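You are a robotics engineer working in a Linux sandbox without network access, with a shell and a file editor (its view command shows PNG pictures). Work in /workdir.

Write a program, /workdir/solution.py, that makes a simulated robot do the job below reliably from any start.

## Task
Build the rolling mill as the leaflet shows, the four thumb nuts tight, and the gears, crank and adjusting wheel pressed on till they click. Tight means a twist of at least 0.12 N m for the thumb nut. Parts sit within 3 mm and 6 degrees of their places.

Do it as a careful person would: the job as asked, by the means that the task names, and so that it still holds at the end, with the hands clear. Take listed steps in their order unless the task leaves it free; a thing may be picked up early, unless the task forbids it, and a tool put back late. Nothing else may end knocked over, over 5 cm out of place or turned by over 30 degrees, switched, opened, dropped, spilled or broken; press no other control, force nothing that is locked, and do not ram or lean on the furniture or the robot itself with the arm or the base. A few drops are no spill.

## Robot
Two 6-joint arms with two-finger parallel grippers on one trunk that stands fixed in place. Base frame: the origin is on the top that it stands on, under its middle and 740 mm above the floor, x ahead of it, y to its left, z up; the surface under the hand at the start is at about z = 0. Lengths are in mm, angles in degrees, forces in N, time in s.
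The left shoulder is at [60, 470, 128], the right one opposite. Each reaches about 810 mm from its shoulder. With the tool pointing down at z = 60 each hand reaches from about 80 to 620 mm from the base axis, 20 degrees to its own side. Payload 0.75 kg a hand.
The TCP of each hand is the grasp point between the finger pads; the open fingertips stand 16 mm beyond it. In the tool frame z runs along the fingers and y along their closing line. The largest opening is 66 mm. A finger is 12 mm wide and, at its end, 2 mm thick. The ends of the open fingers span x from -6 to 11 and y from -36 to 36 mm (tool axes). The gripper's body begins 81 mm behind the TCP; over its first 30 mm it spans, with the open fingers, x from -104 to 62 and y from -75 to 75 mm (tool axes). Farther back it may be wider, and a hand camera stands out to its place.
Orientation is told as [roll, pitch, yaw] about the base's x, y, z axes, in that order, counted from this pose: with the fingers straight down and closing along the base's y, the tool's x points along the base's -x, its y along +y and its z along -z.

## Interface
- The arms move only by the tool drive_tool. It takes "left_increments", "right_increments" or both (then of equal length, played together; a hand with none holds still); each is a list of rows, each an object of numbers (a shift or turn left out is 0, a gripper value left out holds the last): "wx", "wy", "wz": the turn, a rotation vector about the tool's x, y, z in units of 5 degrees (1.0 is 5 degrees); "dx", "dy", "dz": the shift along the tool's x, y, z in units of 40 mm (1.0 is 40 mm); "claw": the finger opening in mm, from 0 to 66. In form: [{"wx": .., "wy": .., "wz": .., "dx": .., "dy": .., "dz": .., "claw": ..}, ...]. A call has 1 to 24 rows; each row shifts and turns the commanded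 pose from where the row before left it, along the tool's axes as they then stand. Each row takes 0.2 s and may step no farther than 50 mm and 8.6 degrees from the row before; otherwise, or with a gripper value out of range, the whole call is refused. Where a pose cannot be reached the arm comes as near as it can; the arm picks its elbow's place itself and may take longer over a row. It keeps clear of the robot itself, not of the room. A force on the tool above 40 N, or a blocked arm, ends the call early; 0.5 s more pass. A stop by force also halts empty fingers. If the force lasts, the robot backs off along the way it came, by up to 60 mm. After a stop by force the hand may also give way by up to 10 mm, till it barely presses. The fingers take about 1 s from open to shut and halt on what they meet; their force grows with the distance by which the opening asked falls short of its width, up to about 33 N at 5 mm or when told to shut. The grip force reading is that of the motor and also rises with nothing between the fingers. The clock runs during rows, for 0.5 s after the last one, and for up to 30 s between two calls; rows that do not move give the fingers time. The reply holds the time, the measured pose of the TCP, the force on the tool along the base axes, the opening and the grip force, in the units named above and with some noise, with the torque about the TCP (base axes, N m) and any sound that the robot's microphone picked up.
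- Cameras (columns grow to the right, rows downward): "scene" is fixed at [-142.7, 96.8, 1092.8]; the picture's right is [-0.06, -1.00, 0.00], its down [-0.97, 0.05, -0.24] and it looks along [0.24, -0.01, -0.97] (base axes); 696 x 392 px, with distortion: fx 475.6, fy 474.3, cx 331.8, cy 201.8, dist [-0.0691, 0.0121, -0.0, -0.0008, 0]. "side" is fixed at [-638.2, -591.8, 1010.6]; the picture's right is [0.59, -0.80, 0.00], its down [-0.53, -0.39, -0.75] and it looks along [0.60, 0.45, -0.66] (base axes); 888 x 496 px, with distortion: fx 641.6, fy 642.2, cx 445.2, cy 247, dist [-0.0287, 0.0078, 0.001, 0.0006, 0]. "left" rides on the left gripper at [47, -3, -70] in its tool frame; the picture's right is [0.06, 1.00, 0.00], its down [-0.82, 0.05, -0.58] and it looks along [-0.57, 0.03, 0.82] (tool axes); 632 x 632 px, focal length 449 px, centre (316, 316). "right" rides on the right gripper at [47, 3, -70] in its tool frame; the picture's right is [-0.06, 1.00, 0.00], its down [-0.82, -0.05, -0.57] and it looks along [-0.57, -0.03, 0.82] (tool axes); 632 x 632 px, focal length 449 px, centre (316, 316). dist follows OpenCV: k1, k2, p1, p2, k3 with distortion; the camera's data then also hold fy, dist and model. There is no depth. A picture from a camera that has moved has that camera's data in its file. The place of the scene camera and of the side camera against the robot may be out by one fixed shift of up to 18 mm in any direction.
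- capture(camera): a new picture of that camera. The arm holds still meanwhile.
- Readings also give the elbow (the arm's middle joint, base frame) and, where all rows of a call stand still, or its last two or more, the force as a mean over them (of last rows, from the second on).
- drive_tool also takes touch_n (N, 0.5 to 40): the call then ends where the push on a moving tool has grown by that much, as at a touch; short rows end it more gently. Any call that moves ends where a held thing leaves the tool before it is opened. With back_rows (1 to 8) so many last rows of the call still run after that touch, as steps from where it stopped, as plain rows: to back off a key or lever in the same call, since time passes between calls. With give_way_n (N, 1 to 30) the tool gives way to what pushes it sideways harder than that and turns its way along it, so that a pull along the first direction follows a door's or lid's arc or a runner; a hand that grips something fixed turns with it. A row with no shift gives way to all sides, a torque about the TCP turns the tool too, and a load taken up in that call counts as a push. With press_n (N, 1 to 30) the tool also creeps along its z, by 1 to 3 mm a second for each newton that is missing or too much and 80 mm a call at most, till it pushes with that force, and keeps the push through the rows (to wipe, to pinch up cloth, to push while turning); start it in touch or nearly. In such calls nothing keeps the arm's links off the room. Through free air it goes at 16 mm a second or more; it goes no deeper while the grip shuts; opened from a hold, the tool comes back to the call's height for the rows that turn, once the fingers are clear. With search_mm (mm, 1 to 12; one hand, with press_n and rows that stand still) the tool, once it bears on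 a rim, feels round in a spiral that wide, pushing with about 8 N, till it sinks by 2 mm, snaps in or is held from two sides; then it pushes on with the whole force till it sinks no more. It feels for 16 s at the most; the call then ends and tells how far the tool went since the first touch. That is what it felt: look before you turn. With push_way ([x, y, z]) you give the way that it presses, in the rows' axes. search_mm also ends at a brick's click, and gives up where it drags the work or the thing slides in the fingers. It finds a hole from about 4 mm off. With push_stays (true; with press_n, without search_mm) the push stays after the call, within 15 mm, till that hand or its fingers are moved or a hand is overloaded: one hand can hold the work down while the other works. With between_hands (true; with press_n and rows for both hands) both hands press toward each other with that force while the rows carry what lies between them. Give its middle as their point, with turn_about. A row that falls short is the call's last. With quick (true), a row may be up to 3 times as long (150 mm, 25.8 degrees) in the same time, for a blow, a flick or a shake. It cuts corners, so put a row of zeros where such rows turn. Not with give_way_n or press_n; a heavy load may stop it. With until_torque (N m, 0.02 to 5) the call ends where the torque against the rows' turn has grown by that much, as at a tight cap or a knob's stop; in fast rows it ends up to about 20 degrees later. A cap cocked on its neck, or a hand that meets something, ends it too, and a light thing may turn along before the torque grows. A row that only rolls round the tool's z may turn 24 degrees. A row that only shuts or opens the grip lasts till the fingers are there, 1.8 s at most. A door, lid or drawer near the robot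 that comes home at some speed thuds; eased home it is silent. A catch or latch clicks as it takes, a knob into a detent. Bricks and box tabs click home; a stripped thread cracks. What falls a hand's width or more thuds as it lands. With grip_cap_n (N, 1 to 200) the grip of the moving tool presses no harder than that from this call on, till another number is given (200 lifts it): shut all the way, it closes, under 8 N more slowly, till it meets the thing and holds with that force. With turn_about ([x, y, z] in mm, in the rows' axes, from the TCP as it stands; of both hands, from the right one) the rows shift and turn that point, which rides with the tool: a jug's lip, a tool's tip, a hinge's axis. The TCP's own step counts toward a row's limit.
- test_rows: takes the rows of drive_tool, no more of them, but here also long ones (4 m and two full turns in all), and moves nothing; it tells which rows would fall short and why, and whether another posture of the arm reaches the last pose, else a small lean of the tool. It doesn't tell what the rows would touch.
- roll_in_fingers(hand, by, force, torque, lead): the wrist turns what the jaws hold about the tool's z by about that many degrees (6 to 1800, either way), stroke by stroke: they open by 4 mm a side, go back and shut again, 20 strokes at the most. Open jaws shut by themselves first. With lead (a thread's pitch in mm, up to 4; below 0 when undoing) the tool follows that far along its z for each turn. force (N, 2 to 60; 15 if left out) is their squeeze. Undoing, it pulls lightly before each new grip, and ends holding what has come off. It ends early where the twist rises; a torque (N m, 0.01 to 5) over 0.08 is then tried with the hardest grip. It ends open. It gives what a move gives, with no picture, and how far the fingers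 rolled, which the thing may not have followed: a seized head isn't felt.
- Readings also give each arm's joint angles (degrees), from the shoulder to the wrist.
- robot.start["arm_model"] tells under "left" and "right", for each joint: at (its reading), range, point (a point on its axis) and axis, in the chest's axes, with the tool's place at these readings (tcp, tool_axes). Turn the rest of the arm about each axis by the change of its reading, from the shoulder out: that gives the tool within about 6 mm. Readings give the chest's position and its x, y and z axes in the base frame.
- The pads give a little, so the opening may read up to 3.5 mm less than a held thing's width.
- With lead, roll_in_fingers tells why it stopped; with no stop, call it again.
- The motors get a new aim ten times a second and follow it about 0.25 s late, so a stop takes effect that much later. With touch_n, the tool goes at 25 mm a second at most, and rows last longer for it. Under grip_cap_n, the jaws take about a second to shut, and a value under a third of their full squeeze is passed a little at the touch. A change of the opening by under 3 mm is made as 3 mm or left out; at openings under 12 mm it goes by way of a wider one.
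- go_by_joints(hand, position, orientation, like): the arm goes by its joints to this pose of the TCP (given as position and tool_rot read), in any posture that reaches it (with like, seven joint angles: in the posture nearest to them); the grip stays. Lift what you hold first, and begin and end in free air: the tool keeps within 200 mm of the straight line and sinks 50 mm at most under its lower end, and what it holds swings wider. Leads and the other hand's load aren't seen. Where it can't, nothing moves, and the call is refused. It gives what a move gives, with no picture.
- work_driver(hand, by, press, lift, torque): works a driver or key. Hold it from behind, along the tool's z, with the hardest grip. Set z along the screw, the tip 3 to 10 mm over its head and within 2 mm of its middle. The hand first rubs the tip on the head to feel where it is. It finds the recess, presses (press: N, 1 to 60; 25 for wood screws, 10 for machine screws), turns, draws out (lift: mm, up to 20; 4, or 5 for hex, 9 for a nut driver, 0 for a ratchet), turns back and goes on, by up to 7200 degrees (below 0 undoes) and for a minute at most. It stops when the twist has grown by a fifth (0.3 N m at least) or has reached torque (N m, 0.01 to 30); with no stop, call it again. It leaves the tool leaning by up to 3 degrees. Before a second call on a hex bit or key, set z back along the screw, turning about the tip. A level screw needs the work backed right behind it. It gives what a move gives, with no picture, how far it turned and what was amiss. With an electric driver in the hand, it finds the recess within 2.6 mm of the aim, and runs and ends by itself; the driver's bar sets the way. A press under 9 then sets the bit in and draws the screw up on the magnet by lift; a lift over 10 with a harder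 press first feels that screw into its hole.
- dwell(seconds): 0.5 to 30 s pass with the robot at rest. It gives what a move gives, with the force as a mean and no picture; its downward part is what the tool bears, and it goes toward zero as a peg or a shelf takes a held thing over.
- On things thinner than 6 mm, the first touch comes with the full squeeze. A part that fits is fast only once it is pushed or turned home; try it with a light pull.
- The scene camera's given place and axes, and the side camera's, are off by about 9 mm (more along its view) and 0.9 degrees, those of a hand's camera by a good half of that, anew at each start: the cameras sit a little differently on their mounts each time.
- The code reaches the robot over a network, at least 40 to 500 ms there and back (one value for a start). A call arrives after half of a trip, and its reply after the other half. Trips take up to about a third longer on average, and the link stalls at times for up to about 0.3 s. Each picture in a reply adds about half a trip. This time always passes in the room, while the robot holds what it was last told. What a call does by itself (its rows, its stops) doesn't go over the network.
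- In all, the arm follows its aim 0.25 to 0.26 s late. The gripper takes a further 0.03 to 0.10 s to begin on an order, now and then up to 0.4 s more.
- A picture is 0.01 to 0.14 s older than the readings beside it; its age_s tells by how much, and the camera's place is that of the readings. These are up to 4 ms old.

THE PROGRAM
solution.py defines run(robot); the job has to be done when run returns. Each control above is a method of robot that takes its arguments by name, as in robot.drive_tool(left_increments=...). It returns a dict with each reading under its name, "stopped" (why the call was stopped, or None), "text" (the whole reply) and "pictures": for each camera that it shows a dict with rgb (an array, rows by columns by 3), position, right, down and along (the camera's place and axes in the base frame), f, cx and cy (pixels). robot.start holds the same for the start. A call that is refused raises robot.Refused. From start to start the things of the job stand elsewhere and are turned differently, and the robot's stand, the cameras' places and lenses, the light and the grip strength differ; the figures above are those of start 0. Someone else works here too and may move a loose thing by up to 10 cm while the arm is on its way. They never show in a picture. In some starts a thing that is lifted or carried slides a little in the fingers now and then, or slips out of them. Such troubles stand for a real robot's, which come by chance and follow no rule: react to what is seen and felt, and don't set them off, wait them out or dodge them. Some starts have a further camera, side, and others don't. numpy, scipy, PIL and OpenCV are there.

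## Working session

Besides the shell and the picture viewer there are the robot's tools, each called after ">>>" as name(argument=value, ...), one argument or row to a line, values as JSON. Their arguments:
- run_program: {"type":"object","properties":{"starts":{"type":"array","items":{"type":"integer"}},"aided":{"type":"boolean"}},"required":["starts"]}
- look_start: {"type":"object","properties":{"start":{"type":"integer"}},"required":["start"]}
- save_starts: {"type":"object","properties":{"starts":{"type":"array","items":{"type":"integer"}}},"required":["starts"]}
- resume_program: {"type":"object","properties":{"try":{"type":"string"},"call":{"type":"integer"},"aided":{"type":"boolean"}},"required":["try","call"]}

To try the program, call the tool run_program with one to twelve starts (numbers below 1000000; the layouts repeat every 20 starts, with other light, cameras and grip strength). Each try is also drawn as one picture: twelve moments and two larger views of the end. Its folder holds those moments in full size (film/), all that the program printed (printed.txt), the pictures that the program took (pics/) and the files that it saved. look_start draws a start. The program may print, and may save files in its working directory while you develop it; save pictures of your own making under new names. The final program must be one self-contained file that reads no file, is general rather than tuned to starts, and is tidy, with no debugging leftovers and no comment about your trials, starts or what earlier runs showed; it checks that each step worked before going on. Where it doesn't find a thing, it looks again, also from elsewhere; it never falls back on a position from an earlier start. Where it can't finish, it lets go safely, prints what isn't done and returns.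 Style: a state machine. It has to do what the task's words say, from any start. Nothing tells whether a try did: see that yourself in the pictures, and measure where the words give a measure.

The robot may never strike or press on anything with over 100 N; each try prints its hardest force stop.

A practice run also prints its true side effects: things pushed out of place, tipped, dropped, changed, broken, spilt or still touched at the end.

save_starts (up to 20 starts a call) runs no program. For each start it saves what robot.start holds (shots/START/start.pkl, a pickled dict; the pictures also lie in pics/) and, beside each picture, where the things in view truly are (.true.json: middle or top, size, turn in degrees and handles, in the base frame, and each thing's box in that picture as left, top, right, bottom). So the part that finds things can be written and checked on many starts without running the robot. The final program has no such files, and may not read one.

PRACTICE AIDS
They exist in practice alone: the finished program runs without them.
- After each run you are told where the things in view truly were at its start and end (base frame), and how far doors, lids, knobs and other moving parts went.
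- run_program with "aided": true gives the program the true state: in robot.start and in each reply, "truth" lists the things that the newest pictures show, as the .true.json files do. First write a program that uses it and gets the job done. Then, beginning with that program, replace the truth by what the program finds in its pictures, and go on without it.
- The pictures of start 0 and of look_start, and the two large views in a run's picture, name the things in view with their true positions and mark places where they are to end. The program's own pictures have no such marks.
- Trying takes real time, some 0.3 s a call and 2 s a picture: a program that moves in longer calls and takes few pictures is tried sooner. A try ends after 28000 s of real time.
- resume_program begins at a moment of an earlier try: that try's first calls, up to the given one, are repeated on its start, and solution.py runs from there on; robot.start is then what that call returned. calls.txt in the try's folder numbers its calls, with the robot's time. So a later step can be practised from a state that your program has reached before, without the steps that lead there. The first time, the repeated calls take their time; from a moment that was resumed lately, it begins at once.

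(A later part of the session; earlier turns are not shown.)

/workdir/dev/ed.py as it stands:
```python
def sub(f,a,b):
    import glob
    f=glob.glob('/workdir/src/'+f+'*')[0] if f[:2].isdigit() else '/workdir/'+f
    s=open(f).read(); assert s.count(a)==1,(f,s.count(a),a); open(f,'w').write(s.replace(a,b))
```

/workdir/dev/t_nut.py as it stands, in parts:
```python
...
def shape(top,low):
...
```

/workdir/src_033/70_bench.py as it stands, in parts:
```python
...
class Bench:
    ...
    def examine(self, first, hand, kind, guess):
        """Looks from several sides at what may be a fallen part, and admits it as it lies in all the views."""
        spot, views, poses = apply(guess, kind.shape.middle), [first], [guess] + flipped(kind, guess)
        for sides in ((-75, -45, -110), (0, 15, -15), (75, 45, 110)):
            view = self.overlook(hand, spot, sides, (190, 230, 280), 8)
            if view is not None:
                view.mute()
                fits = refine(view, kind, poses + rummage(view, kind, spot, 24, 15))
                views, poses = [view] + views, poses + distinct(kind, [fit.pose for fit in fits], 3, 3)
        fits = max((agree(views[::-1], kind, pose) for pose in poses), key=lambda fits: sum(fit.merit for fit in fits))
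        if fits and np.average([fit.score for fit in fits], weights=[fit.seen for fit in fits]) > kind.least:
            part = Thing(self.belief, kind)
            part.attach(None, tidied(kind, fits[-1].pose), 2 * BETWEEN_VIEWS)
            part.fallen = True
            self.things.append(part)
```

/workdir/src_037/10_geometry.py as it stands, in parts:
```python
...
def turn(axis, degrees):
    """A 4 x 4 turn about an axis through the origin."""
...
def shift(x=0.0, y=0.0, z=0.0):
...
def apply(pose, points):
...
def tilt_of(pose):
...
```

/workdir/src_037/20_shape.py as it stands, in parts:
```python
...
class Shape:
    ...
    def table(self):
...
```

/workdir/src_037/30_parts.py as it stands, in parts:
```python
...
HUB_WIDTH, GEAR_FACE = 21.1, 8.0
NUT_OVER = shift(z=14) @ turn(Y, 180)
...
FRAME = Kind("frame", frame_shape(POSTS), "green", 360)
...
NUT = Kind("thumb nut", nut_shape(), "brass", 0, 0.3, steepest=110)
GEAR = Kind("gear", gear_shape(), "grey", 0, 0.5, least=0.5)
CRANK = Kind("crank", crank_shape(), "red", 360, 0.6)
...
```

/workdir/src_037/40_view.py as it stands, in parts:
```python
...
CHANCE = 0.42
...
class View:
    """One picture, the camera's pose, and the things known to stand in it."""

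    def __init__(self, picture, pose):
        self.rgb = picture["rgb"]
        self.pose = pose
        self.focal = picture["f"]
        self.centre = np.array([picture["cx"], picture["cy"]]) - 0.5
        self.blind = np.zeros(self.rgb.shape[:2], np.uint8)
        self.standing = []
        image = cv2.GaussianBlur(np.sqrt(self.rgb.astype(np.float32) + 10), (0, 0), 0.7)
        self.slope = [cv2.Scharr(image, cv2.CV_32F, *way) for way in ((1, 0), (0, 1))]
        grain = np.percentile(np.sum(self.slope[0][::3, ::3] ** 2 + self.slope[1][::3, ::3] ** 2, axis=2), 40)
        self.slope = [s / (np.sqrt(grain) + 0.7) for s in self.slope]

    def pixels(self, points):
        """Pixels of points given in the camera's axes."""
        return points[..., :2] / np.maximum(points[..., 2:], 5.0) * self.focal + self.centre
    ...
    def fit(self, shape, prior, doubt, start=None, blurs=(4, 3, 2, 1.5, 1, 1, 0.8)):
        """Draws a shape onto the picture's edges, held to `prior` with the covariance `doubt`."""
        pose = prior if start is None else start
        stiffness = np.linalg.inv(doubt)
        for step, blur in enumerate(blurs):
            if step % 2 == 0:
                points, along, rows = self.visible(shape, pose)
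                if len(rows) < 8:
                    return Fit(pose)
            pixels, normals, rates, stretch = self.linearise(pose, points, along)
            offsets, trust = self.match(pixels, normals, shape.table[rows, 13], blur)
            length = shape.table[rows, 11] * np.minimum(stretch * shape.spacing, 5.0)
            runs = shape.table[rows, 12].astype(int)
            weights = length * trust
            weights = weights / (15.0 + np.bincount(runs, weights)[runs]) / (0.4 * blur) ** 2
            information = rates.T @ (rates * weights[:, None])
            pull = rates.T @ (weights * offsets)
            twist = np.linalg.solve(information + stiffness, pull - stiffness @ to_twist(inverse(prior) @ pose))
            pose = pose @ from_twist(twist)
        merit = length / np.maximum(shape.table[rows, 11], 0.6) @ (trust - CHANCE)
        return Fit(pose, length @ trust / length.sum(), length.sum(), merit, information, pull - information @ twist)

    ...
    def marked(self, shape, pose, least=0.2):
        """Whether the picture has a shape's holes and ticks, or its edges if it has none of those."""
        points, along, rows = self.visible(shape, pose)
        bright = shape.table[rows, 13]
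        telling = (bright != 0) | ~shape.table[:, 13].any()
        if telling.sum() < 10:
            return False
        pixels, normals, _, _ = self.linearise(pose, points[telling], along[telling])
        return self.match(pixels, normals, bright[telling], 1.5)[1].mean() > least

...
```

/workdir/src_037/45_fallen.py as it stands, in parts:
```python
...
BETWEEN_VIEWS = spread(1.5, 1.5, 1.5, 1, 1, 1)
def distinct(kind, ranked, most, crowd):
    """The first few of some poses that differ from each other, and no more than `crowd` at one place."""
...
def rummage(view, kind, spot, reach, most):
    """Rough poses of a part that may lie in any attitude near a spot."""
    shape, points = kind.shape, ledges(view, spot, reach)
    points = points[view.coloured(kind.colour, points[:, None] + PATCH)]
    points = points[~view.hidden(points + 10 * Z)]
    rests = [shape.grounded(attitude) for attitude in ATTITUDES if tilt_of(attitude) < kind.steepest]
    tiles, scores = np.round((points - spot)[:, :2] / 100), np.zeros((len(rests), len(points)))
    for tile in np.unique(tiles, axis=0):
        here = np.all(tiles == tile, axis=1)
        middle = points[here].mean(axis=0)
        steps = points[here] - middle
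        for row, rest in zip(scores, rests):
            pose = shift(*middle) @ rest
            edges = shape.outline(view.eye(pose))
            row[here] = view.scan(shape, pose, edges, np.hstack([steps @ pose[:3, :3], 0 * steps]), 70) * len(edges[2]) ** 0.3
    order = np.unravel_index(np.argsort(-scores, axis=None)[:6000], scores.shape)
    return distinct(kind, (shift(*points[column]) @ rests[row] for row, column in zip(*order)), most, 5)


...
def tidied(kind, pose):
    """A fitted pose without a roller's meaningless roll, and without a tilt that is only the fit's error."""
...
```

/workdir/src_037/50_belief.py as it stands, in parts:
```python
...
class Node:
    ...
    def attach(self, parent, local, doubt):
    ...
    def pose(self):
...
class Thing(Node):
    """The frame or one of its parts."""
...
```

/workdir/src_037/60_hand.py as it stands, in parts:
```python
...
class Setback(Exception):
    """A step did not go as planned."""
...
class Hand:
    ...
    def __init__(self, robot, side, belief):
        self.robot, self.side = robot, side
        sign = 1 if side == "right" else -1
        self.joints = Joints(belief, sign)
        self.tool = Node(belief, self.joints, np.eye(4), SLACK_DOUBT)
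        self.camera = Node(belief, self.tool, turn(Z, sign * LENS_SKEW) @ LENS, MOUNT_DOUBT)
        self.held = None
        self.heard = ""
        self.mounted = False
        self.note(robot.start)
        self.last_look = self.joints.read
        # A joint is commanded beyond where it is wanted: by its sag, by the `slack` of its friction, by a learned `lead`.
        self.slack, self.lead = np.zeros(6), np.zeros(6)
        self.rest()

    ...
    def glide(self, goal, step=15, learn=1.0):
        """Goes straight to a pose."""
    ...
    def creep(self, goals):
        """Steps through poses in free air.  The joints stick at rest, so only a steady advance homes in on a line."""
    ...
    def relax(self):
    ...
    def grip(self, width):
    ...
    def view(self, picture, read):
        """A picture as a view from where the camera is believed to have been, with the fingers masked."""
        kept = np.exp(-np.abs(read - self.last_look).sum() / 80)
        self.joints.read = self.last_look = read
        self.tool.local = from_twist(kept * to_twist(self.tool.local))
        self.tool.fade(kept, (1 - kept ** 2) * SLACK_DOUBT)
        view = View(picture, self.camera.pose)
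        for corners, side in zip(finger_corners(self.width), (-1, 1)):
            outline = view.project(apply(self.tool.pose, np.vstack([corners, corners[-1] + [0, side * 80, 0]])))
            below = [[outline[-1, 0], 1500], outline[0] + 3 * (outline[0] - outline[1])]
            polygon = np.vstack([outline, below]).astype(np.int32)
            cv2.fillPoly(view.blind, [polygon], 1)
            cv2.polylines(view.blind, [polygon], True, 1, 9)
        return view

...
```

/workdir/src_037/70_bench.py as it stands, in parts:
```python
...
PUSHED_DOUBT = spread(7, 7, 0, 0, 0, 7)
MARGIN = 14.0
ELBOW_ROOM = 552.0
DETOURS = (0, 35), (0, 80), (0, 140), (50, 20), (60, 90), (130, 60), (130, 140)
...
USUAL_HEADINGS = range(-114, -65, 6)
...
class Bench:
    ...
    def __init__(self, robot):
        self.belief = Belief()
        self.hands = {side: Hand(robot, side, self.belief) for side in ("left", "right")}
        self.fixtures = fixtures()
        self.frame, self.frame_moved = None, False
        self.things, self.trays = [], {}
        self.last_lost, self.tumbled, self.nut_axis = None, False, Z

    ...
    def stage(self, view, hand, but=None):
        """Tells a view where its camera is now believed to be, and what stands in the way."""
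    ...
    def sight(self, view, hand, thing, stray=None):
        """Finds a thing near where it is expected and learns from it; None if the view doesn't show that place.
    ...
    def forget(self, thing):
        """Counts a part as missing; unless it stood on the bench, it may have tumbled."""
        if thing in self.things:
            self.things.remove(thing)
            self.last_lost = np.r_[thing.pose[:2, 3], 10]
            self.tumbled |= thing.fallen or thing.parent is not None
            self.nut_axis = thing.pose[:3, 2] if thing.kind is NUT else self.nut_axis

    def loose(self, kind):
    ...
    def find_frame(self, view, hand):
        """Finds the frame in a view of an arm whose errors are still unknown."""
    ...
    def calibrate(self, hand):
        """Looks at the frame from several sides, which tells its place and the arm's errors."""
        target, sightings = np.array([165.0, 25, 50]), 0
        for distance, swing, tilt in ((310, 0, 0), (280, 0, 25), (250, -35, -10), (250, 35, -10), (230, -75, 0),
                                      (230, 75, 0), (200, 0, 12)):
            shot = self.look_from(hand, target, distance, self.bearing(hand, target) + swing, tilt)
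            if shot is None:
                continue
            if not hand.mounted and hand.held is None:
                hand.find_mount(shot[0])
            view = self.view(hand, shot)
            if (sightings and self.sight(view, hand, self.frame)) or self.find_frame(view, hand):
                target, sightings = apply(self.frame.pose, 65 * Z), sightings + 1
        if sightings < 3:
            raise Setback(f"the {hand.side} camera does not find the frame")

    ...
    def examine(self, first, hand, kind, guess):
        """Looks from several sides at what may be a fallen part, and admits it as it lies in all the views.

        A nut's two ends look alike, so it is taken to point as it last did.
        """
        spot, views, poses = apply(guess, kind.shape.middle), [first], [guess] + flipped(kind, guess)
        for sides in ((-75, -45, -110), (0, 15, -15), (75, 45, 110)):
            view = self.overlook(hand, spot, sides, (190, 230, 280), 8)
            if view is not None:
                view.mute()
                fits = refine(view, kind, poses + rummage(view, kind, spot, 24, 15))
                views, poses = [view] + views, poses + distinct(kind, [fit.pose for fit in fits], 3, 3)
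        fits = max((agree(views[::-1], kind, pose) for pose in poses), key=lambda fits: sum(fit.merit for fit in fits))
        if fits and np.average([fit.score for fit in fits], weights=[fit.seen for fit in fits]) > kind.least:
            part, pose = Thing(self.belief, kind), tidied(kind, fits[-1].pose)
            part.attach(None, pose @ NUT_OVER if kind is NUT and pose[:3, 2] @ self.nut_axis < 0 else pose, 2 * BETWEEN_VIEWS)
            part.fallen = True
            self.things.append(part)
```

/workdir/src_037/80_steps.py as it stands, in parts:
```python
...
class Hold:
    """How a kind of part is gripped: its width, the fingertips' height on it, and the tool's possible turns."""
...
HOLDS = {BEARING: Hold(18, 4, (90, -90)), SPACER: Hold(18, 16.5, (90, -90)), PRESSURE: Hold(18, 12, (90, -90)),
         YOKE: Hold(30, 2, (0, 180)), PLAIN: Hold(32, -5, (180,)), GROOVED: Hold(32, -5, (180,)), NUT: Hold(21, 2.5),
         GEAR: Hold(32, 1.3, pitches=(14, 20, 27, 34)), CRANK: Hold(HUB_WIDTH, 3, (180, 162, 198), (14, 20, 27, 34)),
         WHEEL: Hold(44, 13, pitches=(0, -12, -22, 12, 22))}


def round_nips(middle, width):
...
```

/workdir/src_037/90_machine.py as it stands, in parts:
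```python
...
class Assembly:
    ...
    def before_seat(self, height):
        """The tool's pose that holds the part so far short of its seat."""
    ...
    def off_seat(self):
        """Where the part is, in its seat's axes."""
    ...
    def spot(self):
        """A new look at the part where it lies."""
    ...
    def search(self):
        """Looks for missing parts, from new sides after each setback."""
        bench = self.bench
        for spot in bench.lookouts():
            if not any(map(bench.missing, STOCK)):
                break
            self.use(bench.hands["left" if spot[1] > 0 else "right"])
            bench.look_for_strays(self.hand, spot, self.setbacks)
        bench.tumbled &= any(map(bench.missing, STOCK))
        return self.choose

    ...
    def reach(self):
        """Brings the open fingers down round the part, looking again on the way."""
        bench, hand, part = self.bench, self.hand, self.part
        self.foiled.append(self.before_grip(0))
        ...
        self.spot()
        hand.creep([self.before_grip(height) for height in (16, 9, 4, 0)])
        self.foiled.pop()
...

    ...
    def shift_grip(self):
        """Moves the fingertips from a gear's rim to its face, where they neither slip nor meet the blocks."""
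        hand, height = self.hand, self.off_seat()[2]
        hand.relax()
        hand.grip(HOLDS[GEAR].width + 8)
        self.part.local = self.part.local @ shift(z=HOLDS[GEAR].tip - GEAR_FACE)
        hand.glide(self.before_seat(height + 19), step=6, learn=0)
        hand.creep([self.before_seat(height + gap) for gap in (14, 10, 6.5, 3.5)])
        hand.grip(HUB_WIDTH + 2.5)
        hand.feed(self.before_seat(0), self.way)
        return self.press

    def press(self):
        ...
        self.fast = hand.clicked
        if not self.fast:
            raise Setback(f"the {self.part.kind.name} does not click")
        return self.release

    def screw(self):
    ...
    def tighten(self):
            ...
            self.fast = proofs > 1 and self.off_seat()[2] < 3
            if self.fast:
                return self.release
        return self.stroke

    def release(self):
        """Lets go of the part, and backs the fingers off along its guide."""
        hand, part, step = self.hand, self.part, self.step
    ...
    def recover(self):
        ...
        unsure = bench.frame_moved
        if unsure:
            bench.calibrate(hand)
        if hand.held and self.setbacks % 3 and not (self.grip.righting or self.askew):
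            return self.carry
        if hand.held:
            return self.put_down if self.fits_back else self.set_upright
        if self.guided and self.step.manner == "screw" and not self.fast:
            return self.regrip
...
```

```bash
cd /workdir; cat dev/hooks.py dev/x_run.py dev/x_cfg.py dev/x_drop2.py dev/build.py; cat /tmp/t4.py; cat dev/offline.py
```

```text
# ======== dev hooks
import time, pickle, traceback, os
cv2.setNumThreads(1); np.set_printoptions(precision=2,suppress=True,linewidth=200)
LOG=open('log.txt','w'); T0=time.time(); DBG=dict(n=0,view=None,truth=None,calls=0,items=[],shots=[])
def log(*a):
    print('[%4d %4.0f]'%(DBG['calls'],time.time()-T0),*a,file=LOG,flush=True)
class Spy:
    def __init__(s,r): s._r=r; s.start=r.start; s.Refused=r.Refused; DBG['truth']=r.start.get('truth')
    def __getattr__(s,n):
        f=getattr(s._r,n)
        def g(**k):
            DBG['calls']+=1
            r=f(**k)
            if r.get('truth'): DBG['truth']=r['truth']
            extra=[l for l in r['text'].splitlines() if not l.startswith(('t:','left_','right_','chest','left joints','right joints','truth'))]
            if extra and n!='capture': log('  <%s>'%n,' | '.join(extra)[:400])
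            DBG['last']=r
            return r
        return g
def flush_view():
    v=DBG['view']
    if v is None: return
    im=cv2.resize((255*(v.rgb/255.)**.7).astype(np.uint8),None,fx=1.5,fy=1.5,interpolation=cv2.INTER_CUBIC)
    for c in cv2.findContours(v.blind,cv2.RETR_LIST,cv2.CHAIN_APPROX_SIMPLE)[0]: cv2.polylines(im,[(c*1.5).astype(np.int32)],True,(0,80,255),1)
    for px,t in DBG['items']:
        for u,k in zip(px,t):
            q=(u+.5)*1.5-.5; cv2.circle(im,(int(q[0]*8),int(q[1]*8)),5,(0,255,0) if k>.5 else (255,0,255),-1,cv2.LINE_8,3)
    cv2.imwrite('v%04d.jpg'%v.call,im[::-1,::-1,::-1],[1,88]); DBG['items']=[]; DBG['view']=None
def mark(v,shape,pose):
    P,A,rows=v.visible(shape,pose)
    if len(P):
        px,n,_,_=v.linearise(pose,P,A); DBG['items'].append((px,v.match(px,n,shape.table[rows,13],.8)[1]))
def wrap(cls,name):
    def deco(fn):
        old=getattr(cls,name); setattr(cls,name,lambda *a,**k: fn(old,*a,**k)); return fn
    return deco
@wrap(Hand,'view')
def _(old,self,*a):
    flush_view(); v=old(self,*a); v.call=DBG['calls']; DBG['view']=v; return v
@wrap(View,'locate')
def _(old,self,shape,prior,doubt):
    f=old(self,shape,prior,doubt); DBG.setdefault('fits',[]).append((f,prior)); return f
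@wrap(Bench,'sight')
def _(old,self,view,hand,thing,*a,**k):
    DBG['fits']=[]; r=old(self,view,hand,thing,*a,**k); fs=DBG['fits']; (f,prior),more=fs[0],''
    if len(fs)>1:
        more='alt %.2f'%fs[1][0].score
        if fs[1][0].seen>100 and fs[1][0].score>max(f.score+2.6/np.sqrt(fs[1][0].seen),thing.kind.least-.1): more='STRAYED (narrow %.2f)'%f.score; f=fs[1][0]
    if r is not None: mark(view,thing.kind.shape,f.pose); log('   sight',hand.side[0],thing.kind.name,r,'%.2f %4.0f'%(f.score,f.seen),to_twist(inverse(prior)@f.pose),more)
    return r
@wrap(Bench,'place')
def _(old,self,hand,t,fit,*a,**k):
    mark(DBG['view'],t.kind.shape,fit.pose); old(self,hand,t,fit,*a,**k)
    log('   admit',t.kind.name,'%.2f %4.0f'%(fit.score,fit.seen),t.pose[:3,3],'%.1f'%heading(t.pose))
@wrap(Hand,'roll')
def _(old,self,*a,**k):
    r=old(self,*a,**k); m=DBG['m']
    log('   roll claw 0 -> %.0f'%self.rolled,'T %.2f'%self.twist,'w',self.width,'F',self.felt,'tips',tips(m),'nut %.1f'%m.off_seat()[2],'t',DBG['last']['t']); return r
def tips(m): return apply(inverse(m.bench.frame.pose@m.seat)@m.hand.tool.pose,np.array([PAD,0,FINGERTIP])).round(1)
@wrap(Hand,'bear')
def _(old,self,f,*a):
    old(self,f,*a); m=DBG['m']; log('   bear %.0f'%np.linalg.norm(f),'F',self.felt,m.off_seat() if m.seat is not None else '')
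@wrap(Hand,'creep')
def _(old,self,goals,*a,**k):
    r=old(self,goals,*a,**k)
    if goals:
        w=np.eye(4) if self.held is None else self.held.local
        log('   creep',self.side[0],len(goals),'off',to_twist(inverse(goals[-1]@w)@self.tool.pose@w).round(1))
    return r
@wrap(Bench,'travel')
def _(old,self,hand,goal,*a,**k):
    r=old(self,hand,goal,*a,**k); log('   travel',hand.side[0],goal[:3,3],'off',to_twist(inverse(goal)@hand.tool.pose),'q',hand.joints.read.round(0)); return r
def dev_run(robot,main):
    try: main(Spy(robot))
    except Exception:
        log(traceback.format_exc()); print(traceback.format_exc()[-900:])
    finally: flush_view(); print('real %.0f s, %d calls'%(time.time()-T0,DBG['calls']))
@wrap(Hand,'drive')
def _(old,self,*a,**k):
    try: return old(self,*a,**k)
    finally:
        r=DBG['last']; ARM.append((DBG['calls'],self.side,DBG.get('state'),self.held.kind.name if self.held else None,self.wanted+self.lead+self.slack-self.sag(self.wanted),self.joints.read,np.sign(self.slack),self.wanted,r.get(self.side+'_wrist_force'),r.get(self.side+'_wrist_torque'),self.lead))
        if DBG.get('feeding'): log('     feed lag',to_twist(inverse(self.pose_at(self.wanted)@self.held.local)@self.tool.pose@self.held.local).round(1) if self.held else '','dq',(self.wanted-self.joints.read).round(1),'F',r.get(self.side+'_wrist_force'))
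ARM=[]
@wrap(Hand,'feed')
def _(old,self,goal,*a,**k):
    DBG['feeding']=1
    try: r=old(self,goal,*a,**k)
    finally: DBG['feeding']=0
    return r
@wrap(Hand,'grip')
def _(old,self,w):
    old(self,w); m=DBG['m']; log('   grip',w,'->',self.width,DBG['last'].get(self.side+'_gripper_force'),tips(m) if DBG.get('state') in('lift','regrip') else '')
import io, sys, types, base64, zlib
def _shared():
    d={n:v for n,v in globals().items() if isinstance(v,(Kind,type))}
    return d
def save_state(m,name):
    ids={id(v):n for n,v in _shared().items() if isinstance(v,Kind)}
    objs=[]; index={}
    class P(pickle.Pickler):
        def persistent_id(s,o):
            if id(o) in ids: return ('g',ids[id(o)])
            if isinstance(o,Shape): return ('tray',[k for k in TRAY_RIMS if TRAY_RIMS[k] is o][0].name)
            if isinstance(o,Grip): return ('grip',o.pose,o.width,o.righting)
            if isinstance(o,Spy): return ('robot',)
            if isinstance(o,(Assembly,Bench,Belief,Node,Hand,Step)):
                if id(o) not in index: index[id(o)]=len(objs); objs.append(o)
                return ('o',index[id(o)],type(o).__name__)
    blobs=[]; index[id(m)]=0; objs.append(m)
    while len(blobs)<len(objs):
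        f=io.BytesIO(); P(f).dump({k:v for k,v in vars(objs[len(blobs)]).items() if k not in('fixtures',)}); blobs.append(f.getvalue())
    open('s%04d_%s.bin'%(DBG['calls'],name),'wb').write(zlib.compress(pickle.dumps((name,blobs))))
def load_state(robot,data):
    name,blobs=pickle.loads(zlib.decompress(base64.b64decode(data))); fresh=Assembly(robot); objs={0:fresh}
    class U(pickle.Unpickler):
        def persistent_load(s,p):
            if p[0]=='g': return globals()[p[1]]
            if p[0]=='tray': return [s for k,s in TRAY_RIMS.items() if k.name==p[1]][0]
            if p[0]=='grip': return Grip(*p[1:])
            if p[0]=='robot': return robot
            if p[1] not in objs: c=globals()[p[2]]; objs[p[1]]=c.__new__(c)
            return objs[p[1]]
    like={Assembly:dict(vars(fresh),surveyed=True),Bench:dict(vars(fresh.bench)),Hand:dict(vars(fresh.bench.hands['left']),adrift=False,mounted=True),Thing:dict(vars(Thing(Belief(),NUT)))}
    for i,b in enumerate(blobs):
        d=U(io.BytesIO(b)).load(); vars(objs[i]).update({**like.get(type(objs[i]),{}),**d})
    if isinstance(fresh.grip,np.ndarray): fresh.grip=Grip(fresh.grip,HOLDS[fresh.part.kind].width if fresh.part else 0)
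    new=leaflet(); rest=[s for s in fresh.steps if s.manner=='rest']; n=len(fresh.steps)-len(rest)
    fresh.steps=[handover(s.side) for s in rest]+new[len(new)-n:]
    return fresh,getattr(fresh,name)
STATES='survey search choose reach grasp set_upright carry align insert gauge turn_over wriggle shift_grip press screw stroke lift regrip tighten release check finish recover put_down give_up'.split()
def _state(name):
    old=getattr(Assembly,name)
    def f(m):
        DBG['state']=name; extra=''
        if name in('choose','carry','align','insert','screw','press','recover','search','reach'): save_state(m,name)
        if m.part is not None and m.part.parent is m.hand.tool: extra='inhand %s'%to_twist(m.part.local@m.grip.pose)
        if m.part is not None and m.seat is not None and name in('insert','gauge','wriggle','screw','press','release','choose'): extra+=' off seat %s'%m.off_seat()
        if name not in('stroke','lift','regrip'): log('==',name,m.step.kind.name if m.steps else '',extra)
        try: return old(m)
        except Exception as e:
            log('SETBACK',name,m.step.kind.name if m.steps else '',repr(e))
            if DBG.get('halt') and DBG['halt'](m): print('halted',name,e); return None
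            raise
    f.__name__=name; setattr(Assembly,name,f)
for _n in STATES: _state(_n)
def machine(robot,prepare=None):
    if 'STATE' in globals(): m,st=load_state(robot,STATE); DBG['calls']=STATE_CALL
    else: m=Assembly(robot); st=m.survey
    DBG['m']=m
    if prepare: st=prepare(m) or st
    try: m.run(st)
    finally: pickle.dump(ARM,open('arm.pkl','wb'))
def _centre(kind,pose):
    return apply(pose,{YOKE:16*Z,PLAIN:14.7*X,GROOVED:6.3*X,NUT:7*Z,GEAR:7*Z,BEARING:10*Z,PRESSURE:10.5*Z,SPACER:16.5*Z}.get(kind,0*Z))
def versus(kind,pose):
    c=_centre(kind,pose); ts=[t for t in DBG['truth'] or [] if t['name']==kind.name]
    s='at %s tilt %.0f head %.0f'%(c.round(0),tilt_of(pose),heading(pose))
    if ts:
        t=min(ts,key=lambda t:np.linalg.norm(c-t['centre'])); s+=' TRUE off %s tilt %s'%((c-t['centre']).round(0),t.get('tilt'))
    return s
_agree=agree
def agree(views,kind,pose):
    fs=_agree(views,kind,pose)
    if fs: DBG['agreed'].append(fs)
    return fs
@wrap(Bench,'examine')
def _(old,self,first,hand,kind,guess):
    log('  examine',kind.name,versus(kind,guess)); DBG['agreed']=[]; n=len(self.things); old(self,first,hand,kind,guess)
    ranked=sorted(DBG['agreed'],key=lambda fs:-sum(f.merit for f in fs))
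    for p in distinct(kind,[fs[-1].pose for fs in ranked],3,3):
        fs=[fs for fs in ranked if fs[-1].pose is p][0]
        log('   hyp m%.0f'%sum(f.merit for f in fs),' '.join('%.2f/%.0f'%(f.score,f.seen) for f in fs),versus(kind,p))
    if ranked and DBG['view'] is not None: mark(DBG['view'],kind.shape,ranked[0][-1].pose)
    log('  EXAMINED',kind.name,'admitted' if len(self.things)>n else 'refused')
@wrap(Bench,'forget')
def _(old,self,t):
    if t in self.things: log('  forget',t.kind.name,t.pose[:3,3])
    old(self,t)
@wrap(Bench,'find_trays')
def _(old,self,v):
    n=len(self.trays); old(self,v)
    if len(self.trays)>n: log('   tray found')
@wrap(Assembly,'best_pick')
def _(old,m,hand):
    r=old(m,hand)
    if r and r[0].fallen:
        p,g=r; T=p.pose@g.pose
        log('  PICK',p.kind.name,'righting' if g.righting else 'normal','w',g.width,'lean %.0f cam %.2f'%(180-tilt_of(T),T[2,0]),'risk %.0f'%m.risk(hand,p,g),'awk %.0f'%m.awkwardness(hand,[T],g.width+14,p),'rest tilt %.0f'%tilt_of(best_rest(p.kind,g.pose)[1]) if g.righting else '')
    return r
def run(robot): dev_run(robot,machine)
SEED=0; LEFT=[0,0,3,6,6]; RIGHT=[9,9,9,13,13,15,16,2]; NL=2; NR=1; LIMIT=1300; PER=900
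exec_drop=None
def let_fall(m,rng):
    """dev only: carry as usual, but open the fingers on the way"""
    bench,hand=m.bench,m.hand
    m.seat=m.best_seat(hand,inverse(m.part.local))[1]
    goal=bench.roomiest(hand,[m.before_seat(m.step.reach+s) for s in (28,22,16,11,6)])
    path=bench.route(hand,goal); k=int(min(rng.integers(3,8),len(path)-3)); rows=[]
    for posture in path[:k+3]: rows+=hand.rows_to(posture)
    rows[min(k,len(rows)-2)]['claw']=min(hand.width+12,66); hand.send(rows); log('LET FALL',m.part.kind.name,'row',k,'at',m.part.pose[:3,3])
class Reached(BaseException): pass
def prep(m):
    rng=np.random.default_rng(SEED+int(m.robot.start['pictures']['scene']['rgb'].sum()))
    m.survey(); m.search(); steps=leaflet(); steps[9]=handover('right')
    def carry(m): raise Reached
    Assembly.carry=carry
    for i in sorted(list(rng.choice(LEFT,NL,replace=False))+list(rng.choice(RIGHT,NR,replace=False)),key=lambda i:steps[i].side):
        m.steps=[steps[i]]; m.setbacks=0; m.tried=[]; t0=time.time()
        if time.time()-T0>LIMIT: break
        try:
            m.choose(); m.reach(); home=m.origin
            with contextlib.suppress(Setback): m.grasp(); let_fall(m,rng)
            m.setbacks=1; m.hand.width=66 if m.hand.width>m.grip.width+2.5 else 0
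            DBG['halt']=lambda m: time.time()-t0>PER
            try: m.run(m.recover); log('RESULT failed',steps[i].kind.name,'%.0fs'%(time.time()-t0)); print('failed',steps[i].kind.name); break
            except Reached:
                log('RESULT held',m.part.kind.name,'fallen',m.part.fallen,'picks',len(m.tried),'setbacks',m.setbacks,'%.0fs'%(time.time()-t0),versus(m.part.kind,m.part.pose))
                if m.part.fallen: m.origin=shift(*home[:3,3])@turn(Z,heading(home)); m.part.fallen=False
                if m.part.kind.period<180 or m.part.kind.period==180:
                    m.origin=min([m.origin@s for s in alike(m.part.kind)],key=lambda o:m.awkwardness(m.hand,[o@inverse(m.part.local)],m.hand.width))
                m.put_down()
        except (Setback,m.robot.Refused) as e:
            log('skip',e); h=m.hand; h.rest(); h.grip(66); h.held=None; h.glide(raised(h.tool.pose,40))
        if any(map(m.bench.missing,STOCK)): log('still missing',[k.name for k in STOCK if m.bench.missing(k)]); break
    m.steps=[]; DBG['halt']=None; return m.finish
def run(robot): dev_run(robot,lambda r: machine(r,prep))
"""build.py [dev files...] [runs/X/sNNNN_state.bin]: src/* (+ dev hooks) -> solution.py"""
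import glob,sys,base64,os
s=''.join(open(f).read().rstrip()+'\n\n\n' for f in sorted(glob.glob('/workdir/src/*.py')))
for f in sys.argv[1:]:
    if f.endswith('.bin'): s+='STATE=%r\nSTATE_CALL=%d\n'%(base64.b64encode(open(f,'rb').read()),int(os.path.basename(f)[1:5]))
    else: s+=open('/workdir/dev/'+f).read()+'\n\n'
open('/workdir/solution.py','w').write(s.rstrip()+'\n')
print(len(s.splitlines()),'lines')
exec(open('/workdir/dev/offline.py').read())
flush_view=lambda:None; log=lambda *a:None
run='/workdir/runs/037_start106'; caps=captures(run)
m=state(run+'/s1251_search.bin'); DBG['m']=m; b=m.bench; h=m.hand
for n in (1253,1255,1261):
    p=pic(caps[n]); h.width=43; v=h.view(p,reading(h,p,np.array([20,-4,104,-9,101,-32.]) if n!=1255 else np.array([48,-23,136,-7,69,95.]))); b.stage(v,h)
    T=shift(338,-451,14)@turn(Y,180)
    f=v.locate(GEAR.shape,T,spread(6,6,1,1,1,1)); print(n,f.score,f.seen,f.pose[:3,3],tilt_of(f.pose),possible(v,GEAR,f.pose),v.coloured('grey',apply(f.pose,GEAR.shape.core)))
    P,A,rows=v.visible(GEAR.shape,f.pose); px,nn,_,_=v.linearise(f.pose,P,A); t=v.match(px,nn,GEAR.shape.table[rows,13],.8)[1]; r=GEAR.shape.table[rows,12]
    print({int(k):(int((r==k).sum()),round(float(t[r==k].mean()),2)) for k in np.unique(r)})
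    v.mute(); ps=rummage(v,GEAR,np.array([322,-437,10.]),150,60); print([(i,apply(q,GEAR.shape.middle).round(),round(tilt_of(q))) for i,q in enumerate(ps) if size(q[:2,3]-[338,-451])<25])
    fs=refine(v,GEAR,ps); print([(round(f.score,2),round(f.merit),f.pose[:3,3].round(),round(tilt_of(f.pose))) for f in fs[:4]])
    c=v.project(apply(f.pose,np.array([[0,0,0.]])))[0].astype(int); cv2.imwrite('/tmp/g%d.png'%n,cv2.resize(p['rgb'][max(c[1]-50,0):c[1]+50,max(c[0]-50,0):c[0]+50,::-1],None,fx=5,fy=5,interpolation=cv2.INTER_CUBIC))
"""offline: load a saved state of a run.  from offline import *"""
import glob,pickle,base64,json,os
os.chdir('/tmp')
exec(''.join(open(f).read()+'\n\n' for f in sorted(glob.glob('/workdir/src/*.py'))))
exec(open('/workdir/dev/hooks.py').read())
class R: start=pickle.load(open('/workdir/shots/0/start.pkl','rb')); Refused=Exception
def state(f): return load_state(R,base64.b64encode(open(f,'rb').read()))[0]
def pic(f):
    d=json.load(open(f[:-4]+'.json')); d['rgb']=cv2.imread(f)[...,::-1].copy(); return d
def captures(run):
    """call number -> picture file, for the captures of a (resumed) run"""
    calls=[int(l.split()[0]) for l in open(run+'/calls.txt') if 'capture' in l]
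    pics=sorted(glob.glob(run+'/pics/*.png'),key=lambda f:int(os.path.basename(f).split('_')[0]))
    return dict(zip(calls[::-1],pics[::-1]))
def reading(h,p,like=None):
    pose=shift(*p['position']); pose[:3,:3]=Rotation.from_matrix(np.column_stack([p[w] for w in('right','down','along')])).as_matrix()
    return h.joints.nearest(pose@inverse(turn(Z,h.joints.sign*LENS_SKEW)@LENS),h.joints.read if like is None else like)
def merged(bench):
    s=Shape(1.7); 
    for t in bench.things:
        if t is bench.frame or (t.built_in and t.kind not in(NUT,GEAR)):
            T=inverse(bench.frame.pose)@t.pose; a=t.kind.shape.table.copy()
            a[:,:3]=apply(T,a[:,:3]); a[:,3:6]=a[:,3:6]@T[:3,:3].T; a[:,6:9]=a[:,6:9]@T[:3,:3].T; a[:,12]+=0 if not s.runs else s.runs[-1][:,12].max()+1
            s.runs.append(a)
    return s
```

```bash
cd /workdir; cat > /tmp/e1.py <<'EOF'
exec(open('/workdir/dev/ed.py').read())
# 1 acuity
sub('40','''    """One picture, the camera's pose, and the things known to stand in it."""

    def __init__(self, picture, pose):
        self.rgb = picture["rgb"]
        self.pose = pose
''','''    """One picture, the camera's pose, and the things known to stand in it.

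    `acuity` is the share of the edges that a blurred camera shows; scores make up for it.
    """

    def __init__(self, picture, pose, acuity=1.0):
        self.rgb = picture["rgb"]
        self.pose, self.acuity = pose, acuity
''')
sub('40','''        merit = length / np.maximum(shape.table[rows, 11], 0.6) @ (trust - CHANCE)
''','''        trust = trust / self.acuity
        merit = length / np.maximum(shape.table[rows, 11], 0.6) @ (trust - CHANCE)
''')
sub('40','1.5)[1].mean() > least','1.5)[1].mean() > least * self.acuity')
sub('60','        self.mounted = False\n','        self.mounted, self.acuity = False, 1.0\n')
sub('60','''        view = View(picture, self.camera.pose)
        for corners, side''','''        view = View(picture, self.camera.pose, self.acuity)
        for corners, side''')
sub('70','''which tells its place and the arm's errors."""
        target, sightings = np.array([165.0, 25, 50]), 0''','''which tells its place, the arm's errors and the camera's acuity."""
        target, scores = np.array([165.0, 25, 50]), []''')
sub('70','''            if (sightings and self.sight(view, hand, self.frame)) or self.find_frame(view, hand):
                target, sightings = apply(self.frame.pose, 65 * Z), sightings + 1
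        if sightings < 3:
''','''            if (scores and self.sight(view, hand, self.frame)) or self.find_frame(view, hand):
                self.stage(view, hand, self.frame)
                scores.append(view.fit(FRAME.shape, self.frame.pose, BETWEEN_VIEWS).score)
                target = apply(self.frame.pose, 65 * Z)
        hand.acuity = np.clip(hand.acuity * (np.median(scores) / SHARP_SCORE if len(scores) > 2 else 0.93), 0.7, 1)
        if len(scores) < 3:
''')
sub('70','MARGIN = 14.0\n','SHARP_SCORE = 0.65\nMARGIN = 14.0\n')
# 2 recover
sub('90','''        if unsure:
            bench.calibrate(hand)
        if hand.held and self.setbacks % 3 and not (self.grip.righting or self.askew):
            return self.carry
        if hand.held:
            return self.put_down if self.fits_back else self.set_upright
''','''        if hand.held and self.setbacks % 3 and not (unsure or self.grip.righting or self.askew):
            return self.carry
        if hand.held:
            return self.put_down if self.fits_back else self.set_upright
        if unsure:
            bench.calibrate(hand)
''')
sub('90','''        """Looks for missing parts, from new sides after each setback."""
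        bench = self.bench
''','''        """Looks for the mill if it has moved, and for missing parts, from new sides after each setback."""
        bench = self.bench
        if bench.frame_moved:
            bench.calibrate(self.hand)
''')
# 3 symmetric
sub('70','self.last_lost, self.tumbled, self.nut_axis = None, False, Z','self.last_lost, self.last_poses, self.tumbled = None, {}, False')
sub('70','''            self.last_lost = np.r_[thing.pose[:2, 3], 10]
''','''            self.last_lost, self.last_poses[thing.kind] = np.r_[thing.pose[:2, 3], 10], thing.pose
''')
sub('70','''            self.nut_axis = thing.pose[:3, 2] if thing.kind is NUT else self.nut_axis
''','')
sub('70','''        """Looks from several sides at what may be a fallen part, and admits it as it lies in all the views.

        A nut's two ends look alike, so it is taken to point as it last did.
        """
''','''        """Looks from several sides at what may be a fallen part, and admits it as it lies in all the views."""
''')
sub('70','''            part, pose = Thing(self.belief, kind), tidied(kind, fits[-1].pose)
            part.attach(None, pose @ NUT_OVER if kind is NUT and pose[:3, 2] @ self.nut_axis < 0 else pose, 2 * BETWEEN_VIEWS)
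''','''            part, last = Thing(self.belief, kind), self.last_poses.get(kind, turn(Z, np.mean(USUAL_HEADINGS)))
            part.attach(None, pointed(kind, tidied(kind, fits[-1].pose), last), 2 * BETWEEN_VIEWS)
''')
open('/workdir/src/45_fallen.py','a').write('''

def pointed(kind, pose, last):
    """A pose of a part whose two ends look alike, taken to point as the part last did."""
    if kind is NUT and pose[:3, 2] @ last[:3, 2] < 0:
        return pose @ NUT_OVER
    return pose @ turn(Z, 180) if kind.period == 180 and pose[:3, 0] @ last[:3, 0] < 0 else pose
''')
# 4 rummage
sub('45','''    order = np.unravel_index(np.argsort(-scores, axis=None)[:6000], scores.shape)
    return distinct(kind, (shift(*points[column]) @ rests[row] for row, column in zip(*order)), most, 5)
''','''    poses, tilts = [], np.array([[tilt_of(rest)] for rest in rests])
    for chosen, count, crowd in ((True, most, 5), (tilts < 1, most // 12, 1), (tilts > 179, most // 12, 1)):
        order = np.unravel_index(np.argsort(-scores * chosen, axis=None)[:6000 * np.any(chosen)], scores.shape)
        poses += distinct(kind, (shift(*points[column]) @ rests[row] for row, column in zip(*order)), count, crowd)
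    return poses
''')
sub('45','''that may lie in any attitude near a spot."""''','''that may lie in any attitude near a spot; always some where it lies flat on either face."""''')
# 5
sub('90','for height in (16, 9, 4, 0)])','for height in (16, 9, 4, 0 if part.parent is None else 1)])')
# 6
sub('90','''        """Moves the fingertips from a gear's rim to its face, where they neither slip nor meet the blocks."""
        hand, height = self.hand, self.off_seat()[2]
        hand.relax()
        hand.grip(HOLDS[GEAR].width + 8)
        self.part.local = self.part.local @ shift(z=HOLDS[GEAR].tip - GEAR_FACE)
        hand.glide(self.before_seat(height + 19), step=6, learn=0)
        hand.creep([self.before_seat(height + gap) for gap in (14, 10, 6.5, 3.5)])
        hand.grip(HUB_WIDTH + 2.5)
''','''        """Moves the fingertips from a part's rim to its face, where they neither slip nor meet the blocks."""
        hand, part, height = self.hand, self.part, self.off_seat()[2]
        face, opening = FACES[part.kind]
        hand.relax()
        hand.grip(HOLDS[part.kind].width + 8)
        part.local = part.local @ shift(z=HOLDS[part.kind].tip - face)
        hand.glide(self.before_seat(height + 19), step=6, learn=0)
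        hand.creep([self.before_seat(height + gap) for gap in (14, 10, 6.5, 3.5)])
        hand.grip(opening)
''')
sub('90','''        if not self.fast:
            raise Setback(f"the {self.part.kind.name} does not click")
        return self.release
''','''        if self.fast:
            return self.release
        if self.part.kind is CRANK and self.gripped:
            return self.shift_grip
        raise Setback(f"the {self.part.kind.name} does not click")
''')
sub('80','''WHEEL: Hold(44, 13, pitches=(0, -12, -22, 12, 22))}
''','''WHEEL: Hold(44, 13, pitches=(0, -12, -22, 12, 22))}
FACES = {GEAR: (GEAR_FACE, HUB_WIDTH + 2.5), CRANK: (14, 14)}  # the height of a face to push on, and the opening for that
''')
EOF
python3 /tmp/e1.py; grep -n "crank" runs/037_start108/log.txt | grep -n "==\|SETBACK" | head -60; awk '/== insert crank/{c++} c==1' runs/037_start108/log.txt | head -70 | cut -c1-220
```

```text
4:1611:[1200 4378] == choose crank  off seat [ 0.05 -0.14 -2.29  0.31  0.64  0.  ]
5:1612:[1200 4378] == reach crank 
8:1619:[1211 4396] == grasp crank 
10:1622:[1214 4401] == carry crank inhand [-0.31 -0.04 -0.83 -0.    0.24  0.24]
11:1624:[1216 4413] == align crank inhand [-0.31 -0.04 -0.83 -0.    0.24  0.24]
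14:1646:[1224 4428] == insert crank inhand [-1.11  0.    0.17  0.41  1.31 -0.46] off seat [-0.28  0.28 17.83  0.12 -0.14 -0.02]
15:1654:[1231 4470] == gauge crank inhand [-1.11  0.    0.17  0.41  1.31 -0.46] off seat [-0.31  0.05  1.11  0.12  0.18 -0.17]
17:1665:[1232 4474] == press crank inhand [-1.44  0.02  0.19  0.14  2.02 -0.95] off seat [-0.16 -0.1   1.68 -0.24 -0.73  0.16]
18:1674:[1240 4574] SETBACK press crank Setback('the crank does not click')
19:1675:[1240 4574] == recover crank inhand [-1.44  0.02  0.19  0.14  2.02 -0.95]
20:1676:[1241 4584] == carry crank inhand [-1.44  0.02  0.19  0.14  2.02 -0.95]
21:1678:[1243 4587] == align crank inhand [-1.44  0.02  0.19  0.14  2.02 -0.95]
26:1714:[1261 4618] == insert crank inhand [ -2.47   1.66  -5.73   3.8    9.35 -10.46] off seat [ 0.12  0.1  17.23  0.02 -0.01  0.06]
27:1722:[1268 4652] == gauge crank inhand [ -2.47   1.66  -5.73   3.8    9.35 -10.46] off seat [-0.27  0.06  1.25 -0.25 -0.12 -0.37]
29:1732:[1269 4656] == press crank inhand [ -2.59   1.73  -5.83   3.91   9.58 -11.17] off seat [-0.47  0.2   2.09 -0.27 -0.43  0.36]
30:1742:[1278 4765] SETBACK press crank Setback('the crank does not click')
31:1743:[1278 4765] == recover crank inhand [ -2.59   1.73  -5.83   3.91   9.58 -11.17]
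32:1744:[1279 4778] == set_upright crank inhand [ -2.59   1.73  -5.83   3.91   9.58 -11.17]
33:1745:[1279 4781] == put_down crank inhand [0. 0. 0. 0. 0. 0.]
35:1757:[1294 4823] == search crank 
38:1767:[1302 4888] == choose crank 
40:1769:[1302 4895] == reach crank 
43:1776:[1312 4930] == grasp crank 
45:1779:[1315 4934] == carry crank inhand [-0.1  -0.14 -0.61 -0.44 -0.16  0.57]
46:1781:[1318 4962] == align crank inhand [-0.1  -0.14 -0.61 -0.44 -0.16  0.57]
51:1825:[1335 5001] == insert crank inhand [-0.4  -0.17  0.19 -0.53 -1.16  0.39] off seat [ 0.69  0.19 18.27 -0.1  -0.12  0.11]
52:1833:[1342 5049] == gauge crank inhand [-0.4  -0.17  0.19 -0.53 -1.16  0.39] off seat [-0.51  0.45  1.12 -0.    0.29 -0.31]
54:1845:[1343 5052] == press crank inhand [-0.42 -0.18 -0.06 -0.64 -0.47  0.46] off seat [-0.24  0.11  2.   -0.34 -0.36 -0.49]
55:1852:[1348 5125] == release crank inhand [-0.42 -0.18 -0.06 -0.64 -0.47  0.46] off seat [-0.81 -0.06 -0.15  0.29  0.35 -0.49]
56:1854:[1350 5131] == check crank 
[1224 4428] == insert crank inhand [-1.11  0.    0.17  0.41  1.31 -0.46] off seat [-0.28  0.28 17.83  0.12 -0.14 -0.02]
[1225 4430]      feed lag [-0.5  0.4 -0.   0.3  0.1 -0.1] dq [-0.2  0.1 -0.1 -0.5 -0.   0.1] F [0.1, -4.3, 1.2]
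[1226 4432]      feed lag [-0.4 -0.2  0.2  0.3  0.1 -0. ] dq [-0.3  0.1 -0.1 -0.7  0.   0.2] F [0.2, -4.4, 2.2]
[1227 4439]      feed lag [-1.1 -0.3 -0.5  0.2  0.2  0. ] dq [-0.3  0.1 -0.  -0.6 -0.   0.1] F [-1.4, -4.5, 2.0]
[1228 4445]      feed lag [-1.  -0.2 -0.8  0.2  0.3  0. ] dq [-0.3 -0.   0.  -0.6  0.2  0.2] F [-0.5, -4.0, 3.2]
[1229 4452]      feed lag [-0.9 -0.1 -0.7  0.1  0.3  0. ] dq [-0.2 -0.1  0.  -0.3  0.3  0.1] F [-1.1, -4.1, 2.6]
[1230 4462]      feed lag [-0.8 -0.1  0.5  0.1  0.3 -0. ] dq [-0.1  0.  -0.2 -0.2  0.4  0.1] F [-0.5, -9.3, 5.8]
[1231 4470]      feed lag [-0.3  0.1  2.6  0.1  0.2 -0.2] dq [ 0.2  0.1 -0.5  0.   0.6 -0. ] F [-2.5, -15.7, 7.3]
[1231 4470] == gauge crank inhand [-1.11  0.    0.17  0.41  1.31 -0.46] off seat [-0.31  0.05  1.11  0.12  0.18 -0.17]
[1232 4473]    sight r crank True 0.61 1059 [-0.16 -0.12 -0.09 -0.39 -0.69  0.42] alt 0.58
[1232 4474]    sight r frame True 0.57  432 [-0.45  0.31  0.48  0.04  0.28 -0.01] alt 0.57
[1232 4474]    sight r thumb nut True 0.71  179 [ 0.18  0.2  -0.12 -0.03  0.02 -0.01] 
[1232 4474]    sight r grooved roller True 0.85  150 [ 0.11  0.61 -0.37 -0.02  0.05  0.04] 
[1232 4474]    sight r plain roller True 0.59  144 [ 0.09  0.03  0.01 -0.    0.01  0.01] 
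[1232 4474]    sight r gear False 0.35  153 [-0.32 -0.9  -0.13 -0.05  0.03  0.  ] 
[1232 4474]    sight r gear True 0.50  891 [-0.69  0.2   0.2  -0.21 -0.38 -0.  ] 
[1232 4474]    sight r yoke True 0.74  185 [ 0.17  0.    0.39  0.01 -0.02 -0.01] 
[1232 4474]    sight r bottom bearing True 0.60  618 [-0.09 -0.18  0.36  0.09  0.01  0.02] 
[1232 4474]    sight r thumb nut True 0.61  181 [-0.29  0.3  -0.11 -0.04 -0.    0.02] 
[1232 4474] == press crank inhand [-1.44  0.02  0.19  0.14  2.02 -0.95] off seat [-0.16 -0.1   1.68 -0.24 -0.73  0.16]
[1233 4492]    bear 2 F [ -1.6 -11.6   3.9] [-0.5  -0.53  0.29 -0.05  0.09 -0.23]
[1234 4503]    bear 4 F [ -1.8 -15.2   4.7] [-0.45 -0.41  0.23 -0.04  0.29 -0.3 ]
[1235 4514]    bear 6 F [ -3.2 -17.3   2.8] [-0.32 -0.32 -0.03  0.06  0.19 -0.3 ]
[1236 4525]    bear 8 F [ -2.8 -17.6   1.1] [-0.32 -0.01 -0.42  0.16  0.19 -0.34]
[1237 4538]    bear 10 F [ -2.7 -18.1   0.5] [-0.25 -0.01 -0.93  0.27  0.29 -0.43]
[1238 4550]    bear 12 F [ -3.1 -19.    3. ] [-0.37  0.19 -2.67  0.67  0.4  -0.58]
[1239 4562]    bear 14 F [ -3.1 -18.1  -2.5] [-1.15  0.23 -5.28  0.55  0.38 -0.39]
[1240 4574]    bear 0 F [-0.3 -8.2  1.7] [-0.98 -0.04 -5.79  0.78  0.6  -0.65]
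[1240 4574] SETBACK press crank Setback('the crank does not click')
[1240 4574] == recover crank inhand [-1.44  0.02  0.19  0.14  2.02 -0.95]
[1241 4584] == carry crank inhand [-1.44  0.02  0.19  0.14  2.02 -0.95]
[1243 4587]    travel r [ 160.82 -115.29   75.28] off [-3.05  0.91 -0.11 -0.34 -0.64  0.15] q [ 64.  13. 156. -29. -71.   7.]
[1243 4587] == align crank inhand [-1.44  0.02  0.19  0.14  2.02 -0.95]
[1244 4589]    sight r crank True 0.63 1075 [-0.12 -0.01  6.56  0.01 -0.15  6.43] STRAYED (narrow 0.27)
[1244 4589]    sight r frame True 0.56  475 [-0.98 -0.17  0.49 -0.07  0.32 -0.03] alt 0.57
[1244 4589]    sight r thumb nut True 0.62  144 [ 0.33  0.49 -0.48 -0.08  0.02 -0.03] 
[1244 4589]    sight r gear False 0.37  214 [-0.27 -0.54  0.03 -0.01  0.05 -0.  ] 
[1244 4589]    sight r yoke True 0.77  165 [ 0.38 -0.    0.54  0.01  0.02 -0.01] 
[1244 4589]    sight r spacer bearing True 0.69  117 [-0.3   0.17  0.33  0.02  0.01 -0.01] 
[1244 4589]    sight r bottom bearing True 0.66  524 [ 0.4  -0.12 -0.03  0.05 -0.07 -0.  ] 
[1244 4589]    sight r thumb nut True 0.55  144 [-0.39  0.43 -0.13 -0.06 -0.    0.03] 
[1247 4595]    creep r 3 off [ 1.   1.4  0.7  0.3 -0.2 -0.2]
[1248 4596]    sight r crank True 0.64  866 [ 0.1   0.31  0.09  1.53 -4.8   2.44] STRAYED (narrow 0.44)
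[1248 4597]    sight r frame True 0.53  503 [-0.69  0.04  0.57 -0.06  0.34 -0.04] alt 0.56
[1248 4597]    sight r gear True 0.50  173 [-0.58 -0.52  0.19 -0.04  0.02 -0.01] 
[1248 4597]    sight r gear True 0.50  428 [-0.4   0.15 -0.22 -0.07  0.05 -0.  ] 
[1248 4597]    sight r yoke True 0.67  190 [ 0.08 -0.07  0.15  0.03  0.   -0.03] 
[1248 4597]    sight r pressure block True 0.71  104 [ 0.01  0.    0.    0.01  0.   -0.01] 
[1248 4597]    sight r bottom bearing True 0.69  486 [ 0.16 -0.05  0.09  0.09 -0.01 -0.02] 
[1248 4597]    sight r thumb nut True 0.64  254 [-0.02  0.23 -0.28 -0.06  0.02  0.01] 
[1252 4603]    creep r 4 off [ 0.4  1.4  0.1  0.1 -0.2  0.2]
[1254 4606]    sight r crank True 0.60  837 [-0.46 -0.01 -0.31 -0.18 -1.17  1.07] alt 0.64
[1254 4606]    sight r frame True 0.46  358 [-0.81 -0.54  1.57  0.09  0.02  0.03] alt 0.55
[1254 4606]    sight r gear False 0.36  239 [-0.24  0.19  0.34 -0.03 -0.04 -0.01] 
[1254 4606]    sight r yoke True 0.73  145 [-0.12 -0.   -0.14  0.03 -0.01 -0.02] 
[1254 4606]    sight r spacer bearing True 0.81  143 [-0.01  0.14  0.36  0.01  0.01 -0.01] 
[1254 4607]    sight r bottom bearing True 0.74  391 [ 0.38 -0.04 -0.14  0.   -0.03 -0.  ] 
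[1254 4607]    sight r thumb nut True 0.61  212 [ 0.05  0.36 -0.35 -0.11  0.04  0.01] 
[1256 4610]    creep r 2 off [ 1.5  0.7 -0.1  0.1 -0.2 -0.1]
[1257 4612]    sight r crank True 0.58  801 [ 0.3  -0.12  0.03 -0.42 -1.22  0.24] alt 0.55
[1257 4612]    sight r frame True 0.54  450 [-0.26  0.38 -0.13 -0.21  0.05 -0.01] alt 0.56
[1257 4612]    sight r gear True 0.43  201 [-0.55 -0.1   0.05 -0.03  0.05 -0.01] 
[1257 4612]    sight r gear False 0.33  260 [ 0.15  0.23 -0.09  0.01 -0.09 -0.01] 
[1257 4612]    sight r yoke True 0.74  159 [-0.15 -0.25 -0.01  0.05 -0.02 -0.04] 
[1257 4612]    sight r spacer bearing True 0.77  108 [-0.03  0.4   0.44  0.03  0.01 -0.04] 
[1257 4612]    sight r bottom bearing True 0.72  399 [ 0.24  0.31  0.17  0.05  0.02 -0.03] 
[1257 4612]    sight r thumb nut True 0.63  243 [ 0.15  0.07 -0.2  -0.1   0.03 -0.  ] 
[1261 4618]    creep r 4 off [ 0.1  0.1 -0.5  0.  -0.   0.1]
```

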